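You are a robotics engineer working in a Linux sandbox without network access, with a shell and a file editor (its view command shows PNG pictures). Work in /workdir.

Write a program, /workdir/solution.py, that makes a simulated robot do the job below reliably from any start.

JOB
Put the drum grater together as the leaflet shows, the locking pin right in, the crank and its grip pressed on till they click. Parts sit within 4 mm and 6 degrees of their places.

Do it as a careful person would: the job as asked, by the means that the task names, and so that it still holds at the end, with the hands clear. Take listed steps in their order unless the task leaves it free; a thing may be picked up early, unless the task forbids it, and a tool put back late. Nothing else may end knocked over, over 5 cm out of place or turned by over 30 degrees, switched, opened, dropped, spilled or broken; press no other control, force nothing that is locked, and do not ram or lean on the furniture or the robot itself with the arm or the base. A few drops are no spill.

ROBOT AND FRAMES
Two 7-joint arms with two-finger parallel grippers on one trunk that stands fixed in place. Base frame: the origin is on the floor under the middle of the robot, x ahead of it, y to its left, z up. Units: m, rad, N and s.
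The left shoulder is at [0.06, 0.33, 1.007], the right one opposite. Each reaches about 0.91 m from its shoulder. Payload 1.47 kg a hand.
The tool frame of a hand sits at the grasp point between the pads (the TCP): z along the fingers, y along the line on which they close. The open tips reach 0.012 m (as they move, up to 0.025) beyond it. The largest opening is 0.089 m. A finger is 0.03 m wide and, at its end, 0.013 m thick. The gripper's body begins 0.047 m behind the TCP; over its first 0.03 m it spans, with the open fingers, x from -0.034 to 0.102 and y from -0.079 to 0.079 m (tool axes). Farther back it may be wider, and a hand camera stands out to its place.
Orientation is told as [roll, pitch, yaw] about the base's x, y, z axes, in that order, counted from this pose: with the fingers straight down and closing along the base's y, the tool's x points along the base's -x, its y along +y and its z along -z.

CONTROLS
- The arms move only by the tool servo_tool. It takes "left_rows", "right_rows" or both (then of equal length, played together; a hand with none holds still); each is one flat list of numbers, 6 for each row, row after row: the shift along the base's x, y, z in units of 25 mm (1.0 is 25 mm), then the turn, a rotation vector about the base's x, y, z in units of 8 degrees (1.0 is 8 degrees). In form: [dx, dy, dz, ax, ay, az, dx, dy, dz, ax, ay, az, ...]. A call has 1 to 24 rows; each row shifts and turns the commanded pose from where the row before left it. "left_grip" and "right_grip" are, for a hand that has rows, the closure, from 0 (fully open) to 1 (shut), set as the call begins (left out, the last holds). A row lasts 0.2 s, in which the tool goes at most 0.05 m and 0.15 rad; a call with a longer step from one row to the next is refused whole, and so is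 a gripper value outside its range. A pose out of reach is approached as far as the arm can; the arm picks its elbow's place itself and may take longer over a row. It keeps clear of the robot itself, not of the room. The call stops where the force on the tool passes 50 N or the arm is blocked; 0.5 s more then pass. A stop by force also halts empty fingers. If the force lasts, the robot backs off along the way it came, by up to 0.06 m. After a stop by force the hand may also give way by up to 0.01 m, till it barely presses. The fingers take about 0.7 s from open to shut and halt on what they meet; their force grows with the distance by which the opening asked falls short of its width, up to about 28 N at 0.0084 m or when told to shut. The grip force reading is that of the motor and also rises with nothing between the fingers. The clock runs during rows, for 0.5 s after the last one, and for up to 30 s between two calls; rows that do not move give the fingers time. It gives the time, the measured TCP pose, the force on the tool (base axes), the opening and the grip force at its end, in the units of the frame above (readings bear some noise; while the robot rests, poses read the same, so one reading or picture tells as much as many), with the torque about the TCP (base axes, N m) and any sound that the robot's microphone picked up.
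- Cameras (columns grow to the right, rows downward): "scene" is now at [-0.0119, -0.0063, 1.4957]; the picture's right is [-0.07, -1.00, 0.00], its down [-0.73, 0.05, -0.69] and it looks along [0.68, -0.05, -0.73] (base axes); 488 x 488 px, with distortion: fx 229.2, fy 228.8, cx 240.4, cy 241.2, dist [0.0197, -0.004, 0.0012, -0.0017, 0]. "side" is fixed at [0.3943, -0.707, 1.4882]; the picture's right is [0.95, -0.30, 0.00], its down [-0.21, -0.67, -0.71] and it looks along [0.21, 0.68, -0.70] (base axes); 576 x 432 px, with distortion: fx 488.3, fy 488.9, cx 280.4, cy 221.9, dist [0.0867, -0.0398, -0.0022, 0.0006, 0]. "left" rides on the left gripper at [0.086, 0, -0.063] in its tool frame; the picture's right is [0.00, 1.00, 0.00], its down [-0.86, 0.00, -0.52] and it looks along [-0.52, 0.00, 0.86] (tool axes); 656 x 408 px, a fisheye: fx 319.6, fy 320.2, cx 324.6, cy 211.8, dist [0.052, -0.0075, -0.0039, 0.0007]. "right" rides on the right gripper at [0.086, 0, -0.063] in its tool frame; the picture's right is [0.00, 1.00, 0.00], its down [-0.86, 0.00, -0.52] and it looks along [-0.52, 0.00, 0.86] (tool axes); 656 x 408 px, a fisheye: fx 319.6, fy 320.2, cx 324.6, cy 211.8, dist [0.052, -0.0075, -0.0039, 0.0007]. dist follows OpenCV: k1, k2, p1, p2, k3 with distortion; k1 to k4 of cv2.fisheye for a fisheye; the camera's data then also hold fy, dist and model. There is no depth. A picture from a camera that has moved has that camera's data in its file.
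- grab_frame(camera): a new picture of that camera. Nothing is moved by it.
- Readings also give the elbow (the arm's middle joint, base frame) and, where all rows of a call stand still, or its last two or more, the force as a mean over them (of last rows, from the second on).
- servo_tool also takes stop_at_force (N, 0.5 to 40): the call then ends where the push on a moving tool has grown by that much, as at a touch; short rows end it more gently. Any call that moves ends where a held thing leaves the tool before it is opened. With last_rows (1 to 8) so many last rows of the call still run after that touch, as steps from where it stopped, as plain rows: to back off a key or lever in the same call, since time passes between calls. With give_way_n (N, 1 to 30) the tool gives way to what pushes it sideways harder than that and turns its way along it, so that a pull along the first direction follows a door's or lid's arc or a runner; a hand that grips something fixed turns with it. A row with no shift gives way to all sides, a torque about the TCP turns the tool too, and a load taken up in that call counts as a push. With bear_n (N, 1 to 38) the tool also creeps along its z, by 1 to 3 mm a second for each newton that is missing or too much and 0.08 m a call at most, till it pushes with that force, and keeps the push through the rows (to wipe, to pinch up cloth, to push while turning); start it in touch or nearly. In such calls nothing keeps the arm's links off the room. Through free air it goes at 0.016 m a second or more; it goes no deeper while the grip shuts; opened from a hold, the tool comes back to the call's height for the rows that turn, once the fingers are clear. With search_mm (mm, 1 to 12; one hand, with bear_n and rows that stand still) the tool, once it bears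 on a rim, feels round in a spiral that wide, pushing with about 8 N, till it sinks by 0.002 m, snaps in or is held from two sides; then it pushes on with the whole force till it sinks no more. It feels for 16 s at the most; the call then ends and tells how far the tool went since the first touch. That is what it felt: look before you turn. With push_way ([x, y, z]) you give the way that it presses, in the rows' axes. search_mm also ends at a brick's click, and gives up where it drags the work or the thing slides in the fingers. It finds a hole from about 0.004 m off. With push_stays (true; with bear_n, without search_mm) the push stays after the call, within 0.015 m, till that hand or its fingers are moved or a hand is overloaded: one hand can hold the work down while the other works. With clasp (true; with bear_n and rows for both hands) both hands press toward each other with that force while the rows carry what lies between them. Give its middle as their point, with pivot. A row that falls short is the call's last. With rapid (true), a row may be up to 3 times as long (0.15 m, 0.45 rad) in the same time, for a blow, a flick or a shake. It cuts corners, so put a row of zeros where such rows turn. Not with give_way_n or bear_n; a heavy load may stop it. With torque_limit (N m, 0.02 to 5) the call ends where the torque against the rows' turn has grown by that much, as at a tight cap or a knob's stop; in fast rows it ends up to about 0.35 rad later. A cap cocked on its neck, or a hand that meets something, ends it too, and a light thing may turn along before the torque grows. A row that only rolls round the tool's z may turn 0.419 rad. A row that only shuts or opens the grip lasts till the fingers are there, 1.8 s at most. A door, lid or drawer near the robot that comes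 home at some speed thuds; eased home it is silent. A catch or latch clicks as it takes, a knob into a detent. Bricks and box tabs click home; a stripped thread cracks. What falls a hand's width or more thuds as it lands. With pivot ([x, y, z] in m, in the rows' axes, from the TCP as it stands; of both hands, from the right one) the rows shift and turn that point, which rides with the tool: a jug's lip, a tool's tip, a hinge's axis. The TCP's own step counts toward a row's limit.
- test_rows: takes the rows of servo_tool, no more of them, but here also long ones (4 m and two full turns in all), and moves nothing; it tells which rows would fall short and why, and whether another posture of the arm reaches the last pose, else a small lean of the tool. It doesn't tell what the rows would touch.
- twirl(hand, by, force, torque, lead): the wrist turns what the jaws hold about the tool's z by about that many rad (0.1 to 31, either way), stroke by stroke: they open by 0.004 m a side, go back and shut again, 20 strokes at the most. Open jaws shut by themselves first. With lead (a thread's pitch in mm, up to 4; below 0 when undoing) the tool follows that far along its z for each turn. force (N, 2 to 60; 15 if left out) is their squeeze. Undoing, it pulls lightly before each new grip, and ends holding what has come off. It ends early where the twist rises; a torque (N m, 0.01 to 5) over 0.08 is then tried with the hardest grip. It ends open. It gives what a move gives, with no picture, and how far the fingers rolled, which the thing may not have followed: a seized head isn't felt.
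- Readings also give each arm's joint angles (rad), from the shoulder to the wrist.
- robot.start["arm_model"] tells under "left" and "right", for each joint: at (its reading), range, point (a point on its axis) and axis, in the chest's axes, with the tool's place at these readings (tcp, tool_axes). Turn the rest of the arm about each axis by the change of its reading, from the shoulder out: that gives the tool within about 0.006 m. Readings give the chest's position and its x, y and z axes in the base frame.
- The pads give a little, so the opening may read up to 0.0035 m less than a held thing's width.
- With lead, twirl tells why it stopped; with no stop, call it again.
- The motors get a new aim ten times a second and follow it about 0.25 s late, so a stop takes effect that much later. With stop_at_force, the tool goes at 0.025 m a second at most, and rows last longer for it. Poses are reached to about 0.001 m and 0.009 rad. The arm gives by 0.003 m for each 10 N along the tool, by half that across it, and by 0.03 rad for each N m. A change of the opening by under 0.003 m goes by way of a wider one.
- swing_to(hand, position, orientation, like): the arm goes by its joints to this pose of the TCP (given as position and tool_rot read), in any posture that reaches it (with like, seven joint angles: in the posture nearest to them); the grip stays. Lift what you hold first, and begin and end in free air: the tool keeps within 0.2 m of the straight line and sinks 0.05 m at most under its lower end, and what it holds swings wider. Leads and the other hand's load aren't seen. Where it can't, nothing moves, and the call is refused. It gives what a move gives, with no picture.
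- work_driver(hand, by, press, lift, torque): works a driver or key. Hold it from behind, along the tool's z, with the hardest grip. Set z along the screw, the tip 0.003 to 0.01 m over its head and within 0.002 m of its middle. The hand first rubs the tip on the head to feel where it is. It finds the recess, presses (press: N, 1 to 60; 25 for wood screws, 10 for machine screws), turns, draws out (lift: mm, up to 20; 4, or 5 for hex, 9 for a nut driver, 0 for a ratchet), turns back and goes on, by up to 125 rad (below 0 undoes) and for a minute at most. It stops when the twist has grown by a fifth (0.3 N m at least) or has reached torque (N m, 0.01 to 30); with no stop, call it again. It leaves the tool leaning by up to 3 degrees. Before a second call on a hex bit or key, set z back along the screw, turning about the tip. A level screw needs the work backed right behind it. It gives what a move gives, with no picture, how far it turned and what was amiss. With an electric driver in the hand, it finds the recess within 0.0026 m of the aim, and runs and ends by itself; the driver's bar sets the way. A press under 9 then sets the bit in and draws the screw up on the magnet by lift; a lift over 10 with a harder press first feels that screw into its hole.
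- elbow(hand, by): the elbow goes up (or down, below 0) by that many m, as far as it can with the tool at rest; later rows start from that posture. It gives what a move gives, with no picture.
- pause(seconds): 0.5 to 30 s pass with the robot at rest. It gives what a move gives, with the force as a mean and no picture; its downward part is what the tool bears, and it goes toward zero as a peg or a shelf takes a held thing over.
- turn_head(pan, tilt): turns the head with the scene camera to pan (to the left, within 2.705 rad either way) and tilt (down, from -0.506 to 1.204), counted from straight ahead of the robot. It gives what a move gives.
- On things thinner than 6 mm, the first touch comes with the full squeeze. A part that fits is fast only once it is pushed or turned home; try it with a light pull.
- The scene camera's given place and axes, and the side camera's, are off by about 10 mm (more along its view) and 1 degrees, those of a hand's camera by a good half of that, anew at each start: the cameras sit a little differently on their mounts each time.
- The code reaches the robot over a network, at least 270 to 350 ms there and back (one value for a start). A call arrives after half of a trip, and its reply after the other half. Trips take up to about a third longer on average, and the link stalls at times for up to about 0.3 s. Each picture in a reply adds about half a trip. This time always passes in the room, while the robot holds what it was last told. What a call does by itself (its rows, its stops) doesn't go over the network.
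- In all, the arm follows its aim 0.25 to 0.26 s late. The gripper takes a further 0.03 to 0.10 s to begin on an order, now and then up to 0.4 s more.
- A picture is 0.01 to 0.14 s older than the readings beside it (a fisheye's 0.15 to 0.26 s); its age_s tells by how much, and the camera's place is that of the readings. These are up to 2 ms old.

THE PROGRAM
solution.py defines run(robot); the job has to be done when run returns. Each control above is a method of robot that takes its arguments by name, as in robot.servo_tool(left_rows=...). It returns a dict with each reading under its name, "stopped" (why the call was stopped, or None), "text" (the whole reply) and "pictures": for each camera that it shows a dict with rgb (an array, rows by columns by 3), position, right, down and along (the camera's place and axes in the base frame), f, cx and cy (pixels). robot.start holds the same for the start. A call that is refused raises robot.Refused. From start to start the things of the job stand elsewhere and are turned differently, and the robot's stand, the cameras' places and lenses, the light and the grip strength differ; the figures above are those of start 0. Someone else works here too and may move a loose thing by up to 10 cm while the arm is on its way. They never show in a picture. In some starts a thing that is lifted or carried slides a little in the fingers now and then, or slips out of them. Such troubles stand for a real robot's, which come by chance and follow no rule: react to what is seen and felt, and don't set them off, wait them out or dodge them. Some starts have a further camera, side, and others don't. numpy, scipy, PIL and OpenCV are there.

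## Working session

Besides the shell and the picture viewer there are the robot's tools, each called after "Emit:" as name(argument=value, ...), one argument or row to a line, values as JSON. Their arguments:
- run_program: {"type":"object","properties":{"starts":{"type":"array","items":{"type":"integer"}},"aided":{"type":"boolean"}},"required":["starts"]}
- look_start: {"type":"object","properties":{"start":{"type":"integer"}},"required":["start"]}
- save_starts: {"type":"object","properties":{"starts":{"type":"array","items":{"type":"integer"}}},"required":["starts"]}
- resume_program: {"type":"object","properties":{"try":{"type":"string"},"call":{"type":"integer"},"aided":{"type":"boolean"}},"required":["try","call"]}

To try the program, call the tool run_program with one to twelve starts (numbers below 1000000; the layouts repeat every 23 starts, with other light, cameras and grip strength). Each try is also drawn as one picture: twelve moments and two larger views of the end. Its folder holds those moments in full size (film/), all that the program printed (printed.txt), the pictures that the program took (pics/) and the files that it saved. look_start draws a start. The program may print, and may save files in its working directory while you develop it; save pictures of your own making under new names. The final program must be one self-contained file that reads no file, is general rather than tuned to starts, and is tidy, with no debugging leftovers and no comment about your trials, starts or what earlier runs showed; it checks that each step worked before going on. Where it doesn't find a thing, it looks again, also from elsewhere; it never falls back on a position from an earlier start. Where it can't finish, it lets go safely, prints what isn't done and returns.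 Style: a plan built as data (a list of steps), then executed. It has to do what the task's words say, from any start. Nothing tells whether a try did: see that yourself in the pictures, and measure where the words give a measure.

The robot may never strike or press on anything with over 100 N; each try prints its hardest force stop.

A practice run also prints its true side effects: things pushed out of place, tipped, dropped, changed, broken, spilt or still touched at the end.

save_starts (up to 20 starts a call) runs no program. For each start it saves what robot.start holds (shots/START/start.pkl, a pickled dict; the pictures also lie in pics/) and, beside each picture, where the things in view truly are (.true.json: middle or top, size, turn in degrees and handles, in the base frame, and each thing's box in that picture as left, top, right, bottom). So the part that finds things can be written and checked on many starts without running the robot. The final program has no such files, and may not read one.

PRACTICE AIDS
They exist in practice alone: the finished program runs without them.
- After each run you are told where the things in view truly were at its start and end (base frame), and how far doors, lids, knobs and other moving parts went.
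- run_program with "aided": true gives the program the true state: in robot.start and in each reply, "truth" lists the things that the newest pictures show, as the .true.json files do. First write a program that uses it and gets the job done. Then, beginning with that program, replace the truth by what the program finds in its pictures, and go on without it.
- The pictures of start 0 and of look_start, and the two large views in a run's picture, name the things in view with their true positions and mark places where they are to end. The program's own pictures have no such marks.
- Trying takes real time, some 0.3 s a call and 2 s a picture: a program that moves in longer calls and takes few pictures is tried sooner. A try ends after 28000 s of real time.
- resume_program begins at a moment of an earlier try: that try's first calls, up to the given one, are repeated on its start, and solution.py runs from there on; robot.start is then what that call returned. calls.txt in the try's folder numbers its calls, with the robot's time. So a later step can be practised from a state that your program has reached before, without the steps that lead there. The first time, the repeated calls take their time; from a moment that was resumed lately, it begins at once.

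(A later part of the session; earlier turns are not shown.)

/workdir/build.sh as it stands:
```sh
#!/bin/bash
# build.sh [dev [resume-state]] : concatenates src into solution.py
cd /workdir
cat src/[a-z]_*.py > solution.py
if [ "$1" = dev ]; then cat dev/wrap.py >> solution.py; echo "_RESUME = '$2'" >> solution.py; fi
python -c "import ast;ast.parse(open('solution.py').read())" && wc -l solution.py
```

```bash
cd /workdir; sed -n 300,600p src/i_*.py; cat dev/wrap.py; cat dev/L dev/S
```

```text
            metres, degrees = apart(rig.aim[hand], shifted(goal, move.entry))
            if metres < 5 * MM and degrees < 4:
                break
            rig.go(hand, shifted(goal, move.entry), 0.005, stop_at_force=10)
        return goal

    def push(self, hand, goal, entry, mouth, beyond, force):
        """Feeds the part in, slowly where it may touch, and tells whether the force stopped it."""
        rig, left, poses = self.rig, length(entry) / MM, []
        while left > -beyond:
            left = max(-beyond, left - (1.5 if abs(left - mouth) < 6 or left < 7 else 5))
            poses.append(shifted(goal, unit(entry) * left * MM))
        return rig.follow({hand: line(rig.aim[hand], shifted(goal, entry), 0.003, 0.03) + poses}, stop_at_force=force)

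    def ease(self):
        """Lets the holding hands give way until they barely press."""
        rig = self.rig
        for _ in range(4):
            strained = [hand for hand in self.loads if length(rig.force(hand)) > 3]
            if strained:
                rig.follow({hand: line(rig.aim[hand], shifted(rig.aim[hand], rig.force(hand) * 0.25 * MM), 0.002)
                            for hand in strained})

    def release(self, hand):
        """Opens as far as there is room, and draws back along the fingers."""
        rig, scene = self.rig, self.scene
        self.ease()
        name, _ = self.loads.pop(hand)
        rig.holds.pop(hand, None)
        clouds = scene.clouds(skip=[name]).values()
        for room in (16, 11, 6.5):
            opening = min(OPEN, rig.opening(hand) + room * MM)
            sweep = arm_sweep(hand, [backed(rig.aim[hand], back) for back in (0, 20, 40)], opening)
            if min(gap(sweep, cloud) for cloud in clouds) > 2 * MM:
                break
        rig.stay(hand, opening=opening)
        clear = backed(rig.aim[hand], 35)
        rig.follow({hand: line(rig.aim[hand], clear, 0.008) + line(clear, pulled_in(hand, backed(clear, 30)), 0.015)})

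    def set_down(self, move):
        """Puts the held part on its spot."""
        self.carry(move)
        self.push(move.hand, self.line_up(move), move.entry, 0, 4, 4)
        self.scene.poses[move.part], self.scene.views[move.part] = move.target, []
        self.release(move.hand)

    def fetch(self, next_move):
        """Makes moves until the final one has its part in the hand; all but the foot are lifted."""
        for _ in range(12):
            move = next_move()
            if move is None:
                return None
            if self.approach(move) and self.take(move):
                if move.part != "foot":
                    self.rig.go(move.hand, shifted(self.rig.aim[move.hand], UP * LIFT), 0.007)
                if move.final:
                    return move
                self.set_down(move)
                if move.tips:
                    self.survey(SURVEYS[0])
        raise Setback("the parts keep being in the way")

    # the steps

    def slide(self, step):
        """Slides the foot to where both arms can work on it, tub side to the left."""
        rig, scene, paths = self.rig, self.scene, []

        def next_move():
            move, paths[:] = self.planner.foot_move(FITTINGS)
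            return move and self.planner.unblocking(move)

        for _ in range(4):
            move = self.fetch(next_move)
            if move is None:
                self.passed.add(step.part)
                return
            hand, grasp = move.hand, move.grasp
            self.loads.clear()
            rig.holds.clear()
            start = rig.aim[hand] @ inv(paths[0] @ grasp.pose)
            rig.follow({hand: [shifted(pose @ grasp.pose, (start @ pose - pose)[:3, 3] * UP) for pose in paths]})
            rig.stay(hand, 3, give_way_n=2)
            foot = rig.pose(hand) @ inv(grasp.pose)
            scene.poses["foot"] = frame([*foot[:2, 3], TABLE]) @ rz(heading(foot))
            rig.stay(hand, opening=grasp.opening)
            rig.go(hand, backed(rig.aim[hand], 35), 0.005)
            rig.go(hand, backed(rig.aim[hand], 55), opening=OPEN)
            scene.refit_foot(*rig.look(hand))
        raise Setback("the foot would not slide to its spot")

    def bring(self, step):
        """Gets the step's part into a hand, before its seat, and gives that move."""
        scene, planner, name = self.scene, self.planner, step.part
        if name in self.started:
            pose = scene.poses[name]
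            move = planner.to_seat(step, pose, [PARTS[name].twin_nearest(scene.seat(step), pose)])
            if move is None or move.blockers:
                raise Setback(f"the {name} is partly in and can't be taken hold of")
            self.go_home(other(move.hand))
            self.hover(move.hand, pose, move.grasp)
            self.take_fitted(move.hand, name, pose, move.grasp)
            return replace(move, entry=unit(move.entry) * (apart(pose, move.target)[0] + 3 * MM))
        if name not in scene.poses:
            raise Setback(f"the {name} was not found")
        move = self.fetch(lambda: planner.next_move(step))
        self.brought.add(name)
        self.carry(move)
        return move

    def insert(self, step):
        """Fetches a part, pushes it home and looks whether it sits."""
        rig, scene = self.rig, self.scene
        self.passed -= {later.part for later in PLAN[list(STEPS).index(step.part):]}
        move = self.bring(step)
        hand = move.hand
        if step.brace:
            self.brace(other(hand), STEPS[step.brace])
        for _ in range(3):
            goal = self.line_up(move, step)
            if self.home_in(step, hand, goal, move.entry):
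                break
            rig.go(hand, shifted(goal, move.entry), 0.004)
        else:
            self.planner.failures[hand, id(move.grasp)] += 1
            raise Setback(f"the {step.part} would not go in")
        scene.seats[step.part] = inv(scene.poses["foot"]) @ scene.lose(step.part, move.target)
        if step.finish:
            getattr(self, step.finish)(hand)
        for holder in (hand, other(hand)):
            if holder in self.loads:
                self.release(holder)
        seen_home = not step.brace and self.inspect(step, rig.look(hand))
        if not (seen_home or self.inspect(step, self.side_views(step, hand))):
            raise Setback(f"the {step.part} does not sit right")

    def home_in(self, step, hand, goal, entry):
        """Pushes the lined-up part in, trying again a little aside if it catches; tells whether it is home."""
        rig, way, clicks = self.rig, -unit(entry), step.until == "clicks"
        across = self.scene.poses["foot"][:3, :3][:, np.equal(step.way, 0)]
        braced = {holder: rig.aim[holder] for holder in self.loads}

        def advance(metres, pace, **options):
            goals = {**braced, hand: shifted(rig.aim[hand], way * metres)}
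            return rig.follow({holder: line(rig.aim[holder], goals[holder], pace) for holder in goals}, **options)

        rig.listen_for(step.part)
        for nudge in NUDGES:
            stopped = self.push(hand, shifted(goal, across @ nudge), entry, step.mouth,
                                -2 if step.until == "near" else 1, min(step.force, 7))
            short = (goal - rig.pose(hand))[:3, 3] @ way
            if step.part in rig.clicked or short < min(6, step.mouth / 2) * MM:
                break
            entry = -way * (short + 5 * MM)
            advance(-5 * MM, 0.003)
        else:
            return False
        for _ in range(0 if step.until == "near" else 7):
            pressed = -rig.force(hand) @ way > step.force * (1 if clicks else 0.6)
            if step.part in rig.clicked or pressed or (stopped and not clicks):
                break
            stopped = advance(2 * MM, 0.001, stop_at_force=step.force)
        return step.part in rig.clicked or not clicks

    def brace(self, hand, step):
        """Takes hold of a fitted part and moves it right home, so that it stays while another is pressed on it."""
        rig, scene, grasp = self.rig, self.scene, PARTS[step.part].grasps[0]
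        self.hover(hand, scene.seat(step), grasp)
        pose, _, belief = scene.sight_part(step, rig.look(hand))
        if belief < PLAUSIBLE:
            raise Setback(f"the {step.part} can't be made out")
        short = scene.way(step) * ((scene.seat(step) - pose)[:3, 3] @ scene.way(step))
        self.take_fitted(hand, step.part, shifted(scene.seat(step), -short), grasp)
        rig.go(hand, shifted(rig.aim[hand], short), 0.001, stop_at_force=5)

    def hang_crank(self, hand):
        """Lets the grater spring back from the push, and turns the crank straight down by its grip."""
        rig, scene = self.rig, self.scene
        foot = scene.poses["foot"]
        hub, outward = apply(foot @ STEPS["crank"].home, HUB), foot[:3, 0]
        start = shifted(rig.aim[hand], outward * 5 * MM)
        grip = (start @ self.loads[hand][1])[:3, 3]
        degrees = np.degrees(np.arctan2((hub - grip) @ foot[:3, 1], (hub - grip)[2]))
        poses = line(rig.aim[hand], start, 0.002)
        for share in np.linspace(0, 1, int(abs(degrees) / 3) + 2):
            moved = apply(about(hub, turn(outward * np.radians(degrees * share))), grip)
            poses.append(shifted(about(grip, turn(outward * np.radians(np.clip(degrees, -25, 25) * share))) @ start,
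                                 moved - grip))
        rig.follow({hand: poses}, stop_at_force=12)
        scene.seats.update({name: at(-3, 0, 0) @ STEPS[name].home for name in ("crank", "grip")})

    def press(self, step):
        """Pushes a fitted part the last bit of its way with the shut fingers."""
        rig, scene = self.rig, self.scene
        entry = -scene.way(step) * step.run * MM
        hand = min(step.hands, key=lambda each: strain(each, scene.seat(step)))
        self.go_home(other(hand))
        self.travel({hand: shifted(scene.seat(step), entry + UP * 0.04)}, OPEN)
        goal = scene.sight_seat(step, *rig.look(hand), ())
        rig.stay(hand, opening=0)
        home = self.home_in(step, hand, goal, entry)
        rig.go(hand, shifted(goal, entry), 0.004)
        if not home:
            raise Setback("it would not go further in")
        self.passed.add(step.part)

    def plumb(self, step):
        """Makes the crank hang straight down: the fingers close round its grip, just short of a squeeze."""
        rig, scene, (hand,) = self.rig, self.scene, step.hands
        self.go_home(other(hand))
        self.travel({hand: backed(scene.seat(step), STANDOFF)}, 0.07)
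        view, = rig.look(hand)
        for _ in range(3):
            goal = scene.sight_seat(step, view, ())
            if self.reach_down(hand, goal):
                for opening in (0.035, PARTS["grip"].grasps[0].width + MM, 0.07):
                    rig.stay(hand, opening=opening)
                scene.seats.update({name: STEPS[name].home for name in ("crank", "grip")})
            rig.go(hand, backed(goal, STANDOFF), 0.008)
            view, = rig.look(hand)
            pose, _, belief = scene.sight_part(STEPS["grip"], [view])
            if belief > SEATED and abs((inv(scene.poses["foot"]) @ pose)[1, 3]) < step.play * MM:
                self.passed.add(step.part)
                return
        raise Setback("it does not stay there")

    def check(self, step):
        """Looks from both sides whether the parts that could have worked loose are still home."""
        views = self.side_views(step, *HANDS)
        for name in ("tub", "pin", "drum", "crank", "grip", "hopper"):
            if not self.inspect(STEPS[name], views):
                raise Setback(f"the {name} has worked loose")
        self.passed.add(step.part)

    # setbacks

    def let_go(self):
        """Lets go of parts on the assembly, and feels others back down to where they were taken from."""
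        rig, scene = self.rig, self.scene
        for hand, (name, hold) in list(self.loads.items()):
            if hand not in rig.holds and rig.opening(hand) < 1.5 * MM:
                scene.lose(name, rig.pose(hand) @ hold)
                del self.loads[hand]
            elif name in scene.seats or name in self.started:
                self.release(hand)
        for hand, (name, hold) in list(self.loads.items()):
            move = Move(name, hand, None, scene.poses[name], UP * (0.025 if hand in rig.holds else 0.06))
            self.go_home(other(hand))
            self.carry(move)
            self.push(hand, move.target @ inv(hold), move.entry, 0, 10, 4)
            self.release(hand)

    def review(self, step):
        """Lets go, and finds out where everything is; each time from other places."""
        self.let_go()
        merits = self.survey(SURVEYS[self.setbacks[step.part] % len(SURVEYS)])
        if self.brought - {*self.scene.poses, *self.scene.seats}:
            self.find_fitted(self.side_views(step, *HANDS), merits)

    def pending(self):
        return [step for step in PLAN if step.part not in {*self.passed, *self.scene.seats}]

    def work(self):
        """Does the first step that is not done, again and again; after a setback it looks things over first."""
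        unsure = True
        while self.pending() and self.setbacks[self.pending()[0].part] < ATTEMPTS:
            step = self.pending()[0]
            try:
                getattr(self, "review" if unsure else step.action)(step)
                unsure = False
            except Setback as setback:
                print(f"Setback with the {step.part}: {setback}")
                self.setbacks[step.part] += 1
                unsure = True


def run(robot):
    job = Job(robot)
    job.work()
    try:
        job.let_go()
        job.go_home(*HANDS)
    except Setback as setback:
        print(f"Could not clear the hands: {setback}")
    left = [step.part for step in job.pending()]
    print("Not done: " + ", ".join(left) if left else "The grater is put together.")


# ---- DEV WRAPPER (not part of the final program)
import pickle as _pk, os as _os, time as _tm, traceback as _tb, copy as _cp
np.set_printoptions(precision=1, suppress=True, linewidth=200)
_LOG = open('log.txt', 'w'); _ARMS = open('arms.txt', 'w'); _D = dict(n=0, t=0, truth={}, depth=0, job=None, views=0, tag='')
def _log(*a): print(f"{_D['n']:3d} {_D['t']:5.0f}s", '  ' * _D['depth'] + ' '.join(map(str, a)), file=_LOG, flush=True)
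class _Robot:
    def __init__(s, r): s.r = r; s.Refused = r.Refused; s.start = r.start; s.note(r.start)
    def note(s, rep):
        for t in rep.get('truth') or []: _D['truth'][t['name']] = dict(t, n=_D['n'])
        _D['t'] = rep.get('time', _D['t'])
    def __getattr__(s, k):
        def f(**a):
            try: rep = getattr(s.r, k)(**a)
            except s.r.Refused as e: _D['n'] += 1; _log('REFUSED', k, e); raise
            _D['n'] += 1; s.note(rep)
            if 'left_elbow' in rep: print(_D['n'], k[:5], *[np.round(v, 2) for h in HANDS for v in rep[h + '_joint angles'] + rep[h + '_elbow']], file=_ARMS, flush=True)
            if k == 'test_rows':
                if 'fall short' in rep['text']: _log('. test', rep['text'][:200].replace('\n', ' '))
            elif k not in ('grab_frame', 'pause'):
                hs = [h for h in HANDS if h + '_rows' in a or a.get('hand') == h or (_D['job'] and h in _D['job'].loads)]
                o = {x: (np.round(v, 2).tolist()) for x, v in a.items() if not x.endswith('_rows') and x != 'hand' and k == 'servo_tool'}
                extra = [l for l in rep['text'].splitlines() if l.startswith('heard') or 'since the first' in l or 'felt' in l]
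                _log('.', k[:5], *[f"{h[0]}x{len(a.get(h + '_rows', [])) // 6} p{np.array(rep[h + '_position']) * 1e3} F{np.array(rep[h + '_ft_force'])} w{rep[h + '_grip_width'] * 1e3:.1f}" for h in hs], *[f"T{np.array(rep[h + '_ft_torque']) * 100}" for h in hs if 'crank' in _D['tag'] or 'grip' in _D['tag']], o or '', (rep["stopped"] or "").replace("the force on the tool changed by as much as was asked", "F").split("; the commanded")[0][:150], *extra)
            return rep
        return f
def _true(name):
    for k, t in _D['truth'].items():
        if k.split()[-1] == name: return t
def _err(name, pose):
    t = _true(name)
    if t is None or name not in PARTS: return ''
    c = apply(pose, SHAPES[name].middle)
    yaw = heading(pose) - t['yaw']
    return f"err{(c - t['centre']) * 1e3} yaw{(yaw + 45) % 90 - 45:.1f} up{pose[2, :3] * 10} tilt{t['tilt']} (truth of {t['n']})"
def _show(a):
    if isinstance(a, Move) and a.grasp:
        job = _D['job']; P = job.scene.poses.get(a.part, a.target) @ a.grasp.pose; Q = a.target @ a.grasp.pose
        f = lambda T: f'{np.degrees(np.arccos(-T[2,2])):.0f}/{wrist(a.hand,T)[1]:.0f}/{length(wrist(a.hand,T)[0]-SHOULDER[a.hand])*1e3:.0f}'
        return f"<{a.part}{'' if a.final else '*'}{'T' if a.tips else ''} {a.hand[0]} c{a.cost:.1f} {f(P)}>{f(Q)} to{a.target[:3,3]*1e3} {heading(a.target):.0f}" + (' ROUGH>' if a.grasp.rough else '>')
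    if isinstance(a, Step): return a.part
    if isinstance(a, (str, bool, np.bool_, int)): return str(a)
    if isinstance(a, float): return f'{a:.2f}'
    if isinstance(a, Guess): return f'score{a.score:.2f} seen{a.seen:.0f}'
    return ''
def _trace(cls, name, after=None):
    f = getattr(cls, name, None)
    if f is None: return
    def g(self, *a, **k):
        if not after: _log(name, *map(_show, a))
        _D['depth'] += 1; old = _D['tag']; t0 = _tm.process_time()
        if cls is Job: _D['tag'] = name + ' ' + ' '.join(x.part if hasattr(x, 'part') else x for x in a if isinstance(x, (str, Move, Step)))
        try: r = f(self, *a, **k)
        except Setback as e:
            if not getattr(e, 'told', 0): e.told = 1; _log('SETBACK', e)
            raise
        finally: _D['depth'] -= 1; _D['tag'] = old
        if after: _log(name, *map(_show, a), '->', after(self, r, *a), f'[{_tm.process_time() - t0:.0f}s]')
        return r
    setattr(cls, name, g)
for _n in 'unwind plumb press slide insert check survey approach reach_down take take_fitted line_up carry release set_down key_in home_in brace hang_crank side_views let_go review search recover'.split(): _trace(Job, _n)
_trace(Job, 'inspect', lambda s, r, *a: f'{r}')
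_trace(Scene, 'confirm', lambda s, r, n, *a: f'{r} ' + _err(n, s.poses[n]))
_trace(Scene, 'in_place', lambda s, r, n, *a: f'{r[1]} ' + _show(r[0]) + ' ' + _err(n, r[0].pose))
_trace(Scene, 'find_parts', lambda s, r, *a: ''.join(f'\n        {n} {m:.2f} ' + (_err(n, s.poses[n]) if n in s.poses else 'NOT FOUND') for n, m in r.items() if m < 0.6 or n in s.handled or not s.marks))
def _rel(s, st, pose):
    t, f = _true(st.part), _true('foot'); foot = s.poses['foot']; mid = SHAPES[st.part].middle
    out = f"est{(apply(inv(foot) @ pose, mid) - apply(st.home, mid)) * 1e3}"
    if t and f:
        F = frame([*f['centre'][:2], TABLE]) @ rz(f['yaw']); out += f" true{(apply(inv(F), np.array(t['centre'])) - apply(st.home, mid)) * 1e3} tilt{t['tilt']}"
    return out
_trace(Scene, 'sight_part', lambda s, r, st, *a: f'off{r[1]*1e3:.1f} merit{r[2]:.2f} ' + _rel(s, st, r[0]))
_trace(Scene, 'sight_seat', lambda s, r, st, *a: f"d{(inv(s.poses['foot']) @ r - inv(s.poses['foot']) @ s.seat(st))[:3,3]*1e3} foot " + _err('foot', s.poses['foot']))
_trace(Scene, 'refit_foot', lambda s, r, *a: f"{s.poses['foot'][:2,3]*1e3} {heading(s.poses['foot']):.1f} " + _err('foot', s.poses['foot']))
_trace(Scene, 'fit_held', lambda s, r, n, h, v, *a: f'score{r[1]:.2f} d{(apply(r[0], SHAPES[n].middle) - apply(h, SHAPES[n].middle))*1e3} r{np.degrees(rotvec(r[0] @ inv(h)))} ' + _err(n, v.tool @ r[0]))
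_trace(Planner, 'next_move', lambda s, r, *a: _show(r))
_trace(Planner, 'foot_move', lambda s, r, *a: _show(r[0]))
_view_init = View.__init__
def _vi(s, picture, hand, tool_pose, opening, mounts):
    _view_init(s, picture, hand, tool_pose, opening, mounts); s.raw = (dict(picture), hand, tool_pose, opening, mounts)
View.__init__ = _vi
View.__reduce__ = lambda s: (_mkview, s.raw)
def _mkview(*a): return View(*a)
_rig_view = Rig.view
def _rv(s, hand, reply):
    v = _rig_view(s, hand, reply); job = _D['job']
    with open(f"views{_D['views'] // 40:02d}.pkl", 'ab') as f:
        _pk.dump(dict(pic=v.raw[0], hand=hand, tool=v.tool, w=v.opening, mounts=_cp.deepcopy(s.mounts), n=_D['n'], tag=_D['tag'], truth=reply.get('truth'),
                      poses=dict(job.scene.poses) if job else {}, seats=dict(job.scene.seats) if job else {}, loads=dict(job.loads) if job else {}), f)
    v.index = _D['views']; _log(f"view#{_D['views']} {hand}"); _D['views'] += 1
    return v
Rig.view = _rv
def _saving(name):
    f = getattr(Job, name)
    def g(s, step):
        _D['job'] = s; raw = lambda vs: [v.raw[:4] for v in vs]; sc = s.scene
        _pk.dump(dict(step=step.part, kind=name, poses=sc.poses, seats=sc.seats, footprints=sc.footprints, cradles=sc.cradles, mounts=s.rig.mounts, aim=s.rig.aim, loads=s.loads, holds=s.rig.holds, passed=s.passed, handled=sc.handled, whereabouts=sc.whereabouts, started=s.started, brought=s.brought,
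                      clicked=s.rig.clicked, setbacks=s.setbacks, close_ups=sc.close_ups, marks={n: (g.pose, raw(g.views)) for n, g in sc.marks.items()},
                      views={n: raw(vs) for n, vs in sc.views.items()}, reading={k: v for k, v in s.rig.reading.items() if k != 'pictures'}), open(f"state_{_D['n']}_{name[0]}{step.part[:6].strip()}.pkl", 'wb'))
        return f(s, step)
    setattr(Job, name, g)
for _n in ('insert', 'review', 'check', 'slide'): _saving(_n)
_carry = Job.carry
def _dropping(s, move):
    todo = _D.setdefault('drops', list(_DROPS.get(_os.getcwd().split('start')[-1], [])))
    if not (move.final and move.part in todo and len(todo[0]) > 1): return _carry(s, move)
    todo.remove(move.part); hand = move.hand; goal = move.target @ inv(s.loads[hand][1])
    poses = s.checked_route(hand, shifted(goal, move.entry + unit(move.entry) * [0.025, 0.025, 0]), 0, [goal]); rng = np.random.default_rng(_D['n'])
    k = max(1, int(len(poses) * rng.uniform(0.15, 0.7))); s.rig.follow({hand: poses[:k]})
    _log('FORCED DROP', move.part, 'at', (s.rig.aim[hand] @ s.loads[hand][1])[:3, 3] * 1e3)
    s.rig.follow({hand: poses[k:k + 2]}, s.rig.opening(hand) + 0.02); s.rig.stay(hand, opening=0)
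Job.carry = _dropping
_DROPS = eval(open('/workdir/dev/drops.txt').read())
def _collect(job, late):
    """drop data: every part is fetched and let fall somewhere on its way"""
    _D['job'] = job; sc = job.scene; job.survey(SURVEYS[0]); job.slide(PLAN[0]); rng = np.random.default_rng(_D['n']); records = []
    for step in FITTINGS:
        try:
            if late and step.part in ('tub', 'column', 'housing'): job.insert(step); continue
            real = dict(sc.seats); fake = {}; on = step.on
            while on != 'foot': fake[on] = STEPS[on].home; on = STEPS[on].on
            def plan():
                sc.seats = {**fake, **real}; loose = {n: sc.poses.pop(n) for n in fake if n in sc.poses and n not in real}
                try: return job.planner.next_move(step)
                finally: sc.seats = real; sc.poses.update(loose)
            move = job.fetch(plan); hand = move.hand; goal = move.target @ inv(job.loads[hand][1])
            poses = job.checked_route(hand, shifted(goal, move.entry), 0); k = max(1, int(len(poses) * rng.uniform(0.15, 0.8))); job.rig.follow({hand: poses[:k]})
            held = job.rig.aim[hand] @ job.loads[hand][1]; _log('FORCED DROP', move.part, 'at', held[:3, 3] * 1e3); job.rig.holds.clear(); job.loads.clear()
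            job.rig.follow({hand: poses[k:k + 3]}, min(OPEN, job.rig.opening(hand) + 0.02)); job.rig.stay(hand, opening=OPEN); was = sc.poses.pop(step.part); first = _D['views']
            for goals in SURVEYS[0]: job.travel(goals, OPEN); job.rig.look(*HANDS)
            t = _true(step.part); _log('LANDED', t)
            records.append(dict(part=step.part, held=held, was=was, first=first, truth=_cp.deepcopy(_D['truth']), poses=dict(sc.poses), seats=dict(sc.seats), footprints=sc.footprints, cradles=sc.cradles, mounts=_cp.deepcopy(sc.mounts)))
            _pk.dump(records, open('drops.pkl', 'wb'))
            if t['centre'][2] > 0.7: sc.poses[step.part] = frame([*t['centre'][:2], t['centre'][2] - 0.02]) @ PARTS[step.part].resting(np.eye(4))
        except Setback as e:
            _log('SKIPPED', step.part, e); job.let_go()
_work = Job.work
def _w(job):
    mode = _DROPS.get(_os.getcwd().split('start')[-1])
    return _collect(job, mode == 'late') if mode in ('all', 'late') else _work(job)
Job.work = _w
_run = run
def run(robot):
    if _RESUME:
        st = _pk.load(open(_RESUME, 'rb')); init = Job.__init__
        def _init(s, r):
            v = Rig.view; Rig.view = lambda *a: None
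            r.start = dict(st['reading'], **r.start); init(s, r); Rig.view = v; s.first_views = []; sc = s.scene
            s.rig.mounts.update(st['mounts']); s.rig.aim, s.rig.clicked = st['aim'], st['clicked']; made = {}
            for k in 'poses seats footprints cradles close_ups handled whereabouts'.split(): setattr(sc, k, st[k])
            s.rig.holds = st['holds']
            for k in 'loads passed started brought setbacks'.split(): setattr(s, k, st[k])
            cook = lambda vs: [made.get(id(v[0])) or made.setdefault(id(v[0]), View(*v, s.rig.mounts)) for v in vs]
            sc.views = {n: cook(vs) for n, vs in st['views'].items()}; sc.marks = {n: Guess(shape_of(n), p, cook(vs)) for n, (p, vs) in st['marks'].items()}
            if st['kind'] != 'review':
                def once(step): del s.review
                s.review = once
        Job.__init__ = _init; _D['n'] = int(_RESUME.split('_')[-2])
    try: _run(_Robot(robot))
    except Exception: _log(_tb.format_exc()); print(_tb.format_exc()[-600:])
    import resource; _log('END', resource.getrusage(0).ru_maxrss // 1024, 'MB', int(_tm.process_time()), 's cpu')
#!/bin/bash
sed -e 's/the force on the tool changed.*//' -e 's/(truth of [0-9]*)//' -e 's/ \[[0-9]*s\]$//' -e 's/<.*>//' -e "s/{'[a-z]*_grip[^}]*}//" -e "s/{'stop_at_force': \([0-9.]*\)}/sf\1/" -e 's/  */ /g' /workdir/runs/$1/log.txt | grep -v "view#" | cut -c1-200
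#!/bin/bash
# S RUNPREFIX : summary of a batch
for d in /workdir/runs/$1*; do echo "== $(basename $d) $(tail -1 $d/log.txt | cut -c1-12) | $(grep -v '^$' $d/printed.txt | tr '\n' ';' | cut -c1-400)"; grep -h "heard: [tp]\|left the tool\|REFUSED\|Error\|blocked" $d/log.txt | sed -e 's/  */ /g' | cut -c1-170 | head -5; done
```

```bash
cd /workdir; ls runs | tail -8; ls runs/033_start83 | head -50; du -sh runs; df -h . | tail -1
```

```text
032_start80
032_start81
032_start82
033_start83
033_start84
033_start85
033_start86
033_start87
arms.txt
calls.txt
film
film.png
log.txt
pics
printed.txt
solution.py
state_0_rfoot.pkl
state_137_ipin.pkl
state_164_idrum.pkl
state_195_icrank.pkl
state_240_igrip.pkl
state_292_ihopper.pkl
state_29_sfoot.pkl
state_315_ipusher.pkl
state_336_clast l.pkl
state_46_itub.pkl
state_70_icolumn.pkl
state_92_ihousin.pkl
views00.pkl
views01.pkl
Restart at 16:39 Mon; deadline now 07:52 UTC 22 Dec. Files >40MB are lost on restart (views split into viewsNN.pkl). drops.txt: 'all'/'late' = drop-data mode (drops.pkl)
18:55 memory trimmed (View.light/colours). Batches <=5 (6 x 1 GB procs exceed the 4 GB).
5.7G	runs
/dev/vda        252G  7.2G   74G   9% /
```

```bash
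cd /workdir; echo "{'90': ['column']}" > dev/drops.txt; ./build.sh dev
```

```text
2376 solution.py
```

Emit:
run_program(
  starts=[88,89,90,91,92],
  aided=true,
)

```text
start 88: the program ran to its end; ended at 688 s after 328 calls; force stops 0; side effects: none; picture: runs/034_start88/film.png
truly, at the start (base frame, m): grater foot middle [0.601, -0.088, 0.762], turned -102.0 degrees; catch tub middle [0.745, 0.263, 0.769], turned -173.0 degrees; grater column middle [0.476, -0.088, 0.788], turned 4.0 degrees; grater housing middle [0.785, -0.34, 0.804], turned -75.0 degrees; locking pin middle [0.588, 0.107, 0.752], turned -80.0 degrees; grater drum middle [0.651, 0.199, 0.767], turned 98.0 degrees; feed hopper middle [0.797, -0.161, 0.757], turned -2.0 degrees; food pusher middle [0.626, -0.268, 0.781], turned -148.0 degrees; grater crank middle [0.57, -0.403, 0.756], turned 0.0 degrees; crank grip middle [0.548, -0.5, 0.756], turned 95.0 degrees; crank tray middle [0.663, -0.441, 0.746], turned -90.0 degrees
truly, at the end (base frame, m): grater foot middle [0.601, -0.088, 0.762], turned -102.0 degrees; catch tub middle [0.613, -0.031, 0.781], turned -102.0 degrees; grater column middle [0.595, -0.112, 0.804], turned 78.0 degrees; grater housing middle [0.596, -0.111, 0.88], turned -102.0 degrees; locking pin middle [0.58, -0.108, 0.835], turned -102.0 degrees; grater drum middle [0.596, -0.11, 0.885], turned 168.0 degrees; feed hopper middle [0.597, -0.112, 0.944], turned 78.0 degrees; food pusher middle [0.597, -0.113, 0.949], turned -102.0 degrees; grater crank middle [0.582, -0.179, 0.854], turned -23.0 degrees; crank grip middle [0.578, -0.199, 0.823], turned -13.0 degrees; crank tray middle [0.664, -0.441, 0.746], turned -90.0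 degrees; drum tray middle [0.667, 0.196, 0.746], turned -80.0 degrees; processor work bowl middle [0.1, 0.61, 0.961], turned -90.0 degrees
The grater is put together.

start 89: the program ran to its end; ended at 820 s after 377 calls; force stops 0; side effects: none; picture: runs/034_start89/film.png
truly, at the start (base frame, m): grater foot middle [0.646, 0.032, 0.762], turned 110.0 degrees; catch tub middle [0.783, 0.295, 0.769], turned -12.0 degrees; grater column middle [0.565, 0.305, 0.792], turned 15.0 degrees; grater housing middle [0.79, -0.194, 0.804], turned -133.0 degrees; locking pin middle [0.573, 0.249, 0.752], turned -79.0 degrees; grater drum middle [0.633, 0.343, 0.767], turned 82.0 degrees; feed hopper middle [0.643, -0.435, 0.757], turned 86.0 degrees; food pusher middle [0.742, -0.316, 0.785], turned 150.0 degrees; grater crank middle [0.56, -0.235, 0.756], turned -1.0 degrees; crank grip middle [0.537, -0.332, 0.756], turned 97.0 degrees; crank tray middle [0.653, -0.274, 0.746], turned -91.0 degrees; processor work bowl middle [0.1, 0.76, 0.961], turned -90.0 degrees
truly, at the end (base frame, m): grater foot middle [0.561, 0.028, 0.762], turned -94.0 degrees; catch tub middle [0.565, 0.086, 0.781], turned -94.0 degrees; grater column middle [0.559, 0.004, 0.804], turned -95.0 degrees; grater housing middle [0.559, 0.004, 0.88], turned -95.0 degrees; locking pin middle [0.543, 0.005, 0.835], turned -96.0 degrees; grater drum middle [0.56, 0.006, 0.885], turned 175.0 degrees; feed hopper middle [0.559, 0.004, 0.944], turned 85.0 degrees; food pusher middle [0.56, 0.004, 0.949], turned 175.0 degrees; grater crank middle [0.553, -0.065, 0.854], turned -176.0 degrees; crank grip middle [0.55, -0.085, 0.823], turned -5.0 degrees; drum tray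 middle [0.649, 0.339, 0.746], turned -78.0 degrees; crank tray middle [0.653, -0.274, 0.746], turned -91.0 degrees
The grater is put together.

start 90: the program ran to its end; ended at 872 s after 423 calls; force stops 0; side effects: none; picture: runs/034_start90/film.png
truly, at the start (base frame, m): grater foot middle [0.543, -0.004, 0.762], turned 119.0 degrees; catch tub middle [0.704, 0.339, 0.769], turned 153.0 degrees; grater column middle [0.474, 0.308, 0.792], turned -145.0 degrees; grater housing middle [0.705, 0.0, 0.8], turned 79.0 degrees; locking pin middle [0.511, 0.229, 0.752], turned -98.0 degrees; grater drum middle [0.599, 0.298, 0.767], turned 46.0 degrees; feed hopper middle [0.647, -0.353, 0.761], turned -134.0 degrees; food pusher middle [0.549, -0.433, 0.785], turned 127.0 degrees; grater crank middle [0.494, -0.304, 0.756], turned 6.0 degrees; crank grip middle [0.484, -0.402, 0.756], turned 94.0 degrees; drum tray middle [0.613, 0.29, 0.746], turned -98.0 degrees
truly, at the end (base frame, m): grater foot middle [0.539, -0.003, 0.762], turned -91.0 degrees; catch tub middle [0.54, 0.055, 0.781], turned 89.0 degrees; grater column middle [0.538, -0.027, 0.804], turned 89.0 degrees; grater housing middle [0.538, -0.027, 0.88], turned -91.0 degrees; locking pin middle [0.522, -0.028, 0.835], turned -91.0 degrees; grater drum middle [0.538, -0.025, 0.885], turned 179.0 degrees; feed hopper middle [0.538, -0.028, 0.944], turned -91.0 degrees; food pusher middle [0.538, -0.028, 0.949], turned 179.0 degrees; grater crank middle [0.536, -0.097, 0.854], turned -167.0 degrees; crank grip middle [0.535, -0.117, 0.823], turned -2.0 degrees; crank tray middle [0.592, -0.331, 0.746], turned -84.0 degrees; drum tray middle [0.613, 0.29,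 0.746], turned -98.0 degrees
Setback with the column: the part slipped in the left hand
The grater is put together.

start 91: the program ran to its end; ended at 951 s after 442 calls; force stops 0; side effects: none; picture: runs/034_start91/film.png
truly, at the start (base frame, m): grater foot middle [0.768, -0.069, 0.762], turned 21.0 degrees; catch tub middle [0.744, 0.24, 0.769], turned 57.0 degrees; grater column middle [0.578, -0.015, 0.788], turned -162.0 degrees; grater housing middle [0.517, -0.153, 0.8], turned 10.0 degrees; locking pin middle [0.57, 0.106, 0.752], turned -88.0 degrees; grater drum middle [0.644, 0.19, 0.767], turned 90.0 degrees; feed hopper middle [0.722, -0.231, 0.757], turned 174.0 degrees; food pusher middle [0.678, -0.485, 0.785], turned -79.0 degrees; grater crank middle [0.547, -0.439, 0.756], turned 11.0 degrees; crank grip middle [0.546, -0.538, 0.756], turned 100.0 degrees; drum tray middle [0.659, 0.185, 0.746], turned -88.0 degrees
truly, at the end (base frame, m): grater foot middle [0.556, -0.079, 0.762], turned -88.0 degrees; catch tub middle [0.554, -0.022, 0.781], turned 92.0 degrees; grater column middle [0.557, -0.104, 0.804], turned -87.0 degrees; grater housing middle [0.558, -0.103, 0.88], turned -87.0 degrees; locking pin middle [0.541, -0.105, 0.835], turned -87.0 degrees; grater drum middle [0.558, -0.101, 0.885], turned -177.0 degrees; feed hopper middle [0.557, -0.104, 0.944], turned -86.0 degrees; food pusher middle [0.557, -0.103, 0.949], turned 4.0 degrees; grater crank middle [0.561, -0.172, 0.854], turned -164.0 degrees; crank grip middle [0.561, -0.193, 0.823], turned 1.0 degrees; crank tray middle [0.647, -0.457, 0.746], turned -79.0 degrees; drum tray middle [0.66, 0.185, 0.746], turned -88.0 degrees
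Setback with the crank: the crank was not found
The grater is put together.

start 92: the program ran to its end; ended at 888 s after 426 calls; force stops 0; side effects: none; picture: runs/034_start92/film.png
truly, at the start (base frame, m): grater foot middle [0.693, -0.039, 0.762], turned 167.0 degrees; catch tub middle [0.842, 0.344, 0.769], turned 4.0 degrees; grater column middle [0.527, -0.045, 0.788], turned 9.0 degrees; grater housing middle [0.872, 0.075, 0.8], turned 72.0 degrees; locking pin middle [0.621, 0.226, 0.752], turned -85.0 degrees; grater drum middle [0.691, 0.313, 0.767], turned 96.0 degrees; feed hopper middle [0.784, -0.294, 0.761], turned -68.0 degrees; food pusher middle [0.722, -0.416, 0.785], turned -79.0 degrees; grater crank middle [0.641, -0.292, 0.756], turned -13.0 degrees; crank grip middle [0.598, -0.381, 0.756], turned 76.0 degrees; drum tray middle [0.706, 0.309, 0.746], turned -85.0 degrees
truly, at the end (base frame, m): grater foot middle [0.625, 0.015, 0.762], turned -93.0 degrees; catch tub middle [0.628, 0.073, 0.781], turned 87.0 degrees; grater column middle [0.624, -0.009, 0.804], turned 87.0 degrees; grater housing middle [0.624, -0.009, 0.88], turned -93.0 degrees; locking pin middle [0.608, -0.008, 0.835], turned -94.0 degrees; grater drum middle [0.625, -0.007, 0.885], turned 177.0 degrees; feed hopper middle [0.623, -0.009, 0.944], turned 87.0 degrees; food pusher middle [0.623, -0.009, 0.949], turned -3.0 degrees; grater crank middle [0.62, -0.078, 0.854], turned -167.0 degrees; crank grip middle [0.619, -0.098, 0.823], turned -3.0 degrees; drum tray middle [0.707, 0.309, 0.746], turned -85.0 degrees; crank tray middle [0.724, -0.35, 0.746], turned -103.0 degrees; processor work bowl middle [0.15, 0.71,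 0.961], turned -90.0 degrees
The grater is put together.
```

```bash
cd /workdir; cat runs/034_start91/printed.txt | head; dev/S 034; for s in 88 89 90 91 92; do echo "== $s"; dev/L 034_start$s | grep sight_part | tail -7; tail -1 runs/034_start$s/log.txt; done; dev/L 034_start91 | grep -n -A14 "find_parts" | cut -c1-170 | head -70
```

```text
Setback with the crank: the crank was not found
The grater is put together.
== 034_start88 328   688s E | The grater is put together.;
== 034_start89 377   819s E | The grater is put together.;
== 034_start90 423   872s E | Setback with the column: the part slipped in the left hand;The grater is put together.;
== 034_start91 442   951s E | Setback with the crank: the crank was not found;The grater is put together.;
== 034_start92 426   888s E | The grater is put together.;
== 88
304 623s sight_part grip -> off1.7 merit0.68 est[-1.5 0.6 0.4] true[-2. 0.6 -0.3] tilt90
326 662s sight_part tub -> off0.6 merit0.65 est[ 0.5 -0. 0.2] true[-0.2 -0.1 0. ] tilt0
326 662s sight_part pin -> off0.7 merit0.69 est[ 0.1 -0.7 0. ] true[-0.1 -1.4 -0.5] tilt92
326 662s sight_part drum -> off2.3 merit0.59 est[-2.2 0.2 -0.5] true[-1.4 -0.3 -0.6] tilt90
326 662s sight_part crank -> off2.8 merit0.50 est[-2.6 0.4 0.2] true[-2.1 0.3 -0.3] tilt90
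326 662s sight_part grip -> off0.4 merit0.62 est[-2.5 1.3 0.1] true[-2. 0.6 -0.3] tilt90
326 662s sight_part hopper -> off0.4 merit0.62 est[0.1 0.4 0.1] true[ 0.3 1.1 -0. ] tilt0
328   688s END 638 MB 148 s cpu
== 89
352 757s sight_part grip -> off2.0 merit0.65 est[-1.6 -1.2 0.4] true[-1.9 -3.1 -0.3] tilt90
375 798s sight_part tub -> off1.3 merit0.67 est[ 0.7 -0.6 -0.9] true[-0.1 -0.1 0. ] tilt0
375 798s sight_part pin -> off1.0 merit0.72 est[ 0.4 -0.8 -0.4] true[ 0.2 -1.4 -0.5] tilt92
375 798s sight_part drum -> off2.1 merit0.56 est[-1.9 0.4 -0.7] true[-2. 0.5 -0.6] tilt90
375 798s sight_part crank -> off1.9 merit0.47 est[-1.8 -0.4 0. ] true[-1.8 -1.5 -0.3] tilt90
375 798s sight_part grip -> off0.7 merit0.65 est[-1.3 -1.2 0.6] true[-1.9 -3.1 -0.3] tilt90
375 798s sight_part hopper -> off0.8 merit0.70 est[ 0.8 0.2 -0.2] true[ 0.1 -0.3 -0. ] tilt0
377   819s END 648 MB 148 s cpu
== 90
400 810s sight_part grip -> off1.7 merit0.73 est[-1.6 -0.1 0.4] true[-1.3 -2. -0.3] tilt90
421 846s sight_part tub -> off1.1 merit0.73 est[ 0.9 -0.3 -0.5] true[-0. -0. 0.] tilt0
421 846s sight_part pin -> off1.6 merit0.74 est[ 1.1 -1.1 -0.4] true[ 1.3 -1.6 -0.5] tilt92
421 846s sight_part drum -> off2.6 merit0.57 est[-2.6 0.2 -0.3] true[-2. -0.6 -0.6] tilt90
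421 846s sight_part crank -> off2.3 merit0.41 est[-2.2 0.2 -0.5] true[-1.1 -1.4 -0.3] tilt90
421 846s sight_part grip -> off0.2 merit0.66 est[-2.1 -0.3 -0.4] true[-1.3 -2. -0.3] tilt90
421 846s sight_part hopper -> off0.5 merit0.78 est[ 0.4 -0.3 0. ] true[ 1. -0.6 0. ] tilt0
423   872s END 713 MB 197 s cpu
== 91
418 888s sight_part grip -> off2.1 merit0.67 est[-2. -0.1 0.6] true[-1.3 1. -0.3] tilt90
440 928s sight_part tub -> off1.7 merit0.69 est[0.7 0.5 1.5] true[ 1. -0. 0.] tilt0
440 928s sight_part pin -> off1.5 merit0.68 est[ 0.7 -1. 0.8] true[ 1.5 -0.9 -0.5] tilt92
440 928s sight_part drum -> off2.0 merit0.62 est[-2. 0.3 -0.1] true[-1.9 1.2 -0.6] tilt90
440 928s sight_part crank -> off2.7 merit0.45 est[-2.5 -0.2 0.5] true[-2. 1.8 -0.3] tilt90
440 928s sight_part grip -> off0.6 merit0.58 est[-2.4 -0. 0.7] true[-1.3 1. -0.3] tilt90
440 928s sight_part hopper -> off1.7 merit0.66 est[ 0.7 -0.4 1.4] true[ 1. 0.1 -0. ] tilt0
442   951s END 676 MB 255 s cpu
== 92
401 822s sight_part grip -> off1.8 merit0.64 est[-1.7 -0.5 0.3] true[-2.2 -0.1 -0.3] tilt90
423 860s sight_part tub -> off1.1 merit0.62 est[ 1.1 -0.3 0. ] true[-0.1 -0. 0. ] tilt0
423 860s sight_part pin -> off0.6 merit0.69 est[-0.2 -0.5 0.1] true[-0.1 -0.8 -0.5] tilt92
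423 860s sight_part drum -> off2.3 merit0.60 est[-2.2 0.6 -0.1] true[-2. 1.2 -0.6] tilt90
423 860s sight_part crank -> off3.8 merit0.49 est[-3.6 0.2 -0.3] true[-2. -0.1 -0.3] tilt90
423 860s sight_part grip -> off0.2 merit0.60 est[-3.5 0. -0. ] true[-2.2 -0.1 -0.3] tilt90
423 860s sight_part hopper -> off0.5 merit0.73 est[ 0.3 -0.4 -0. ] true[ 0.1 -0.7 0. ] tilt0
426   888s END 646 MB 159 s cpu
10: 26 28s find_parts -> 
11- tub 0.67 err[-0.3 -0. 0. ] yaw-0.5 up[-0. 0. 10.] tilt0 
12- column 0.67 err[-0.5 0.5 0. ] yaw-1.9 up[ 0. -0. 10.] tilt0 
13- housing 0.62 err[0.8 0.5 0. ] yaw0.1 up[-0. -0. 10.] tilt0 
14- pin 0.64 err[ 0.4 1. -0.2] yaw0.9 up[ 0. 0. 10.] tilt90 
15- drum 0.72 err[ 0.1 -0.4 0.4] yaw1.8 up[-0. -0. 10.] tilt90 
16- grip 0.65 err[-0.2 -1.3 -0.3] yaw2.9 up[ 0. 0. 10.] tilt90 
17- hopper 0.70 err[-0.6 -0.2 0. ] yaw0.4 up[-0. 0. 10.] tilt0 
18- pusher 0.66 err[-0.3 -1.3 0. ] yaw-1.3 up[ 0. 0. 10.] tilt0 
19- crank 0.00 NOT FOUND
20- 26 28s slide foot
21- 26 28s foot_move -> 
22- 26 28s approach 
23- 28 65s . servo lx19 p[578.3 -15.5 897.6] F[ 0. -0.3 0. ] w44.0 
24- 30 66s in_place column -> True score0.57 seen234 err[-0.3 0.5 0. ] yaw0.4 up[-0. 0. 10.] tilt0 
--
273:255 531s find_parts -> 
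274-255 531s insert crank
275-255 531s next_move crank -> 
276-255 531s approach 
277-256 556s . elbow lx0 p[490.3 331.7 981.7] F[ 0.1 -0.7 0.6] w88.9 T[0. 3. 0.] 
278-256 556s unwind left 4.53 0
279-258 559s . servo lx7 p[ 534.7 329.4 1020. ] F[-0.6 0.2 -0.2] w88.9 
280-259 560s . elbow lx0 p[ 534.5 329.1 1020. ] F[0.4 0.1 0.2] w88.9 
281-260 564s . swing lx0 p[ 534.7 330.4 1019.5] F[-0.2 0.7 -0.4] w88.9 
282-262 567s . servo lx7 p[ 466.9 411.6 1008.6] F[ 1.1 0. -0.3] w88.9 T[0. 4. 0.] 
283-263 568s . elbow rx0 p[ 485.9 -330.5 981.2] F[ 0.2 -0.3 -0.6] w88.8 T[ 2. -5. 0.] 
284-265 575s . servo rx24 p[ 575.2 -429.1 980.9] F[0.2 0.3 0.5] w25.5 T[ 2. -3. -2.] 
285-266 577s . servo rx8 p[ 575. -428.2 837.3] F[-0.3 -0.1 0.3] w25.5 T[0. 0. 2.] 
286-268 579s in_place crank -> True score0.87 seen143 err[-0.9 0.4 -0.3] yaw0.2 up[ 0. 10. -0.] tilt90 
287-268 579s confirm crank -> True err[-0.7 0.2 -0.3] yaw0.0 up[ 0. 10. -0.] tilt90 
```

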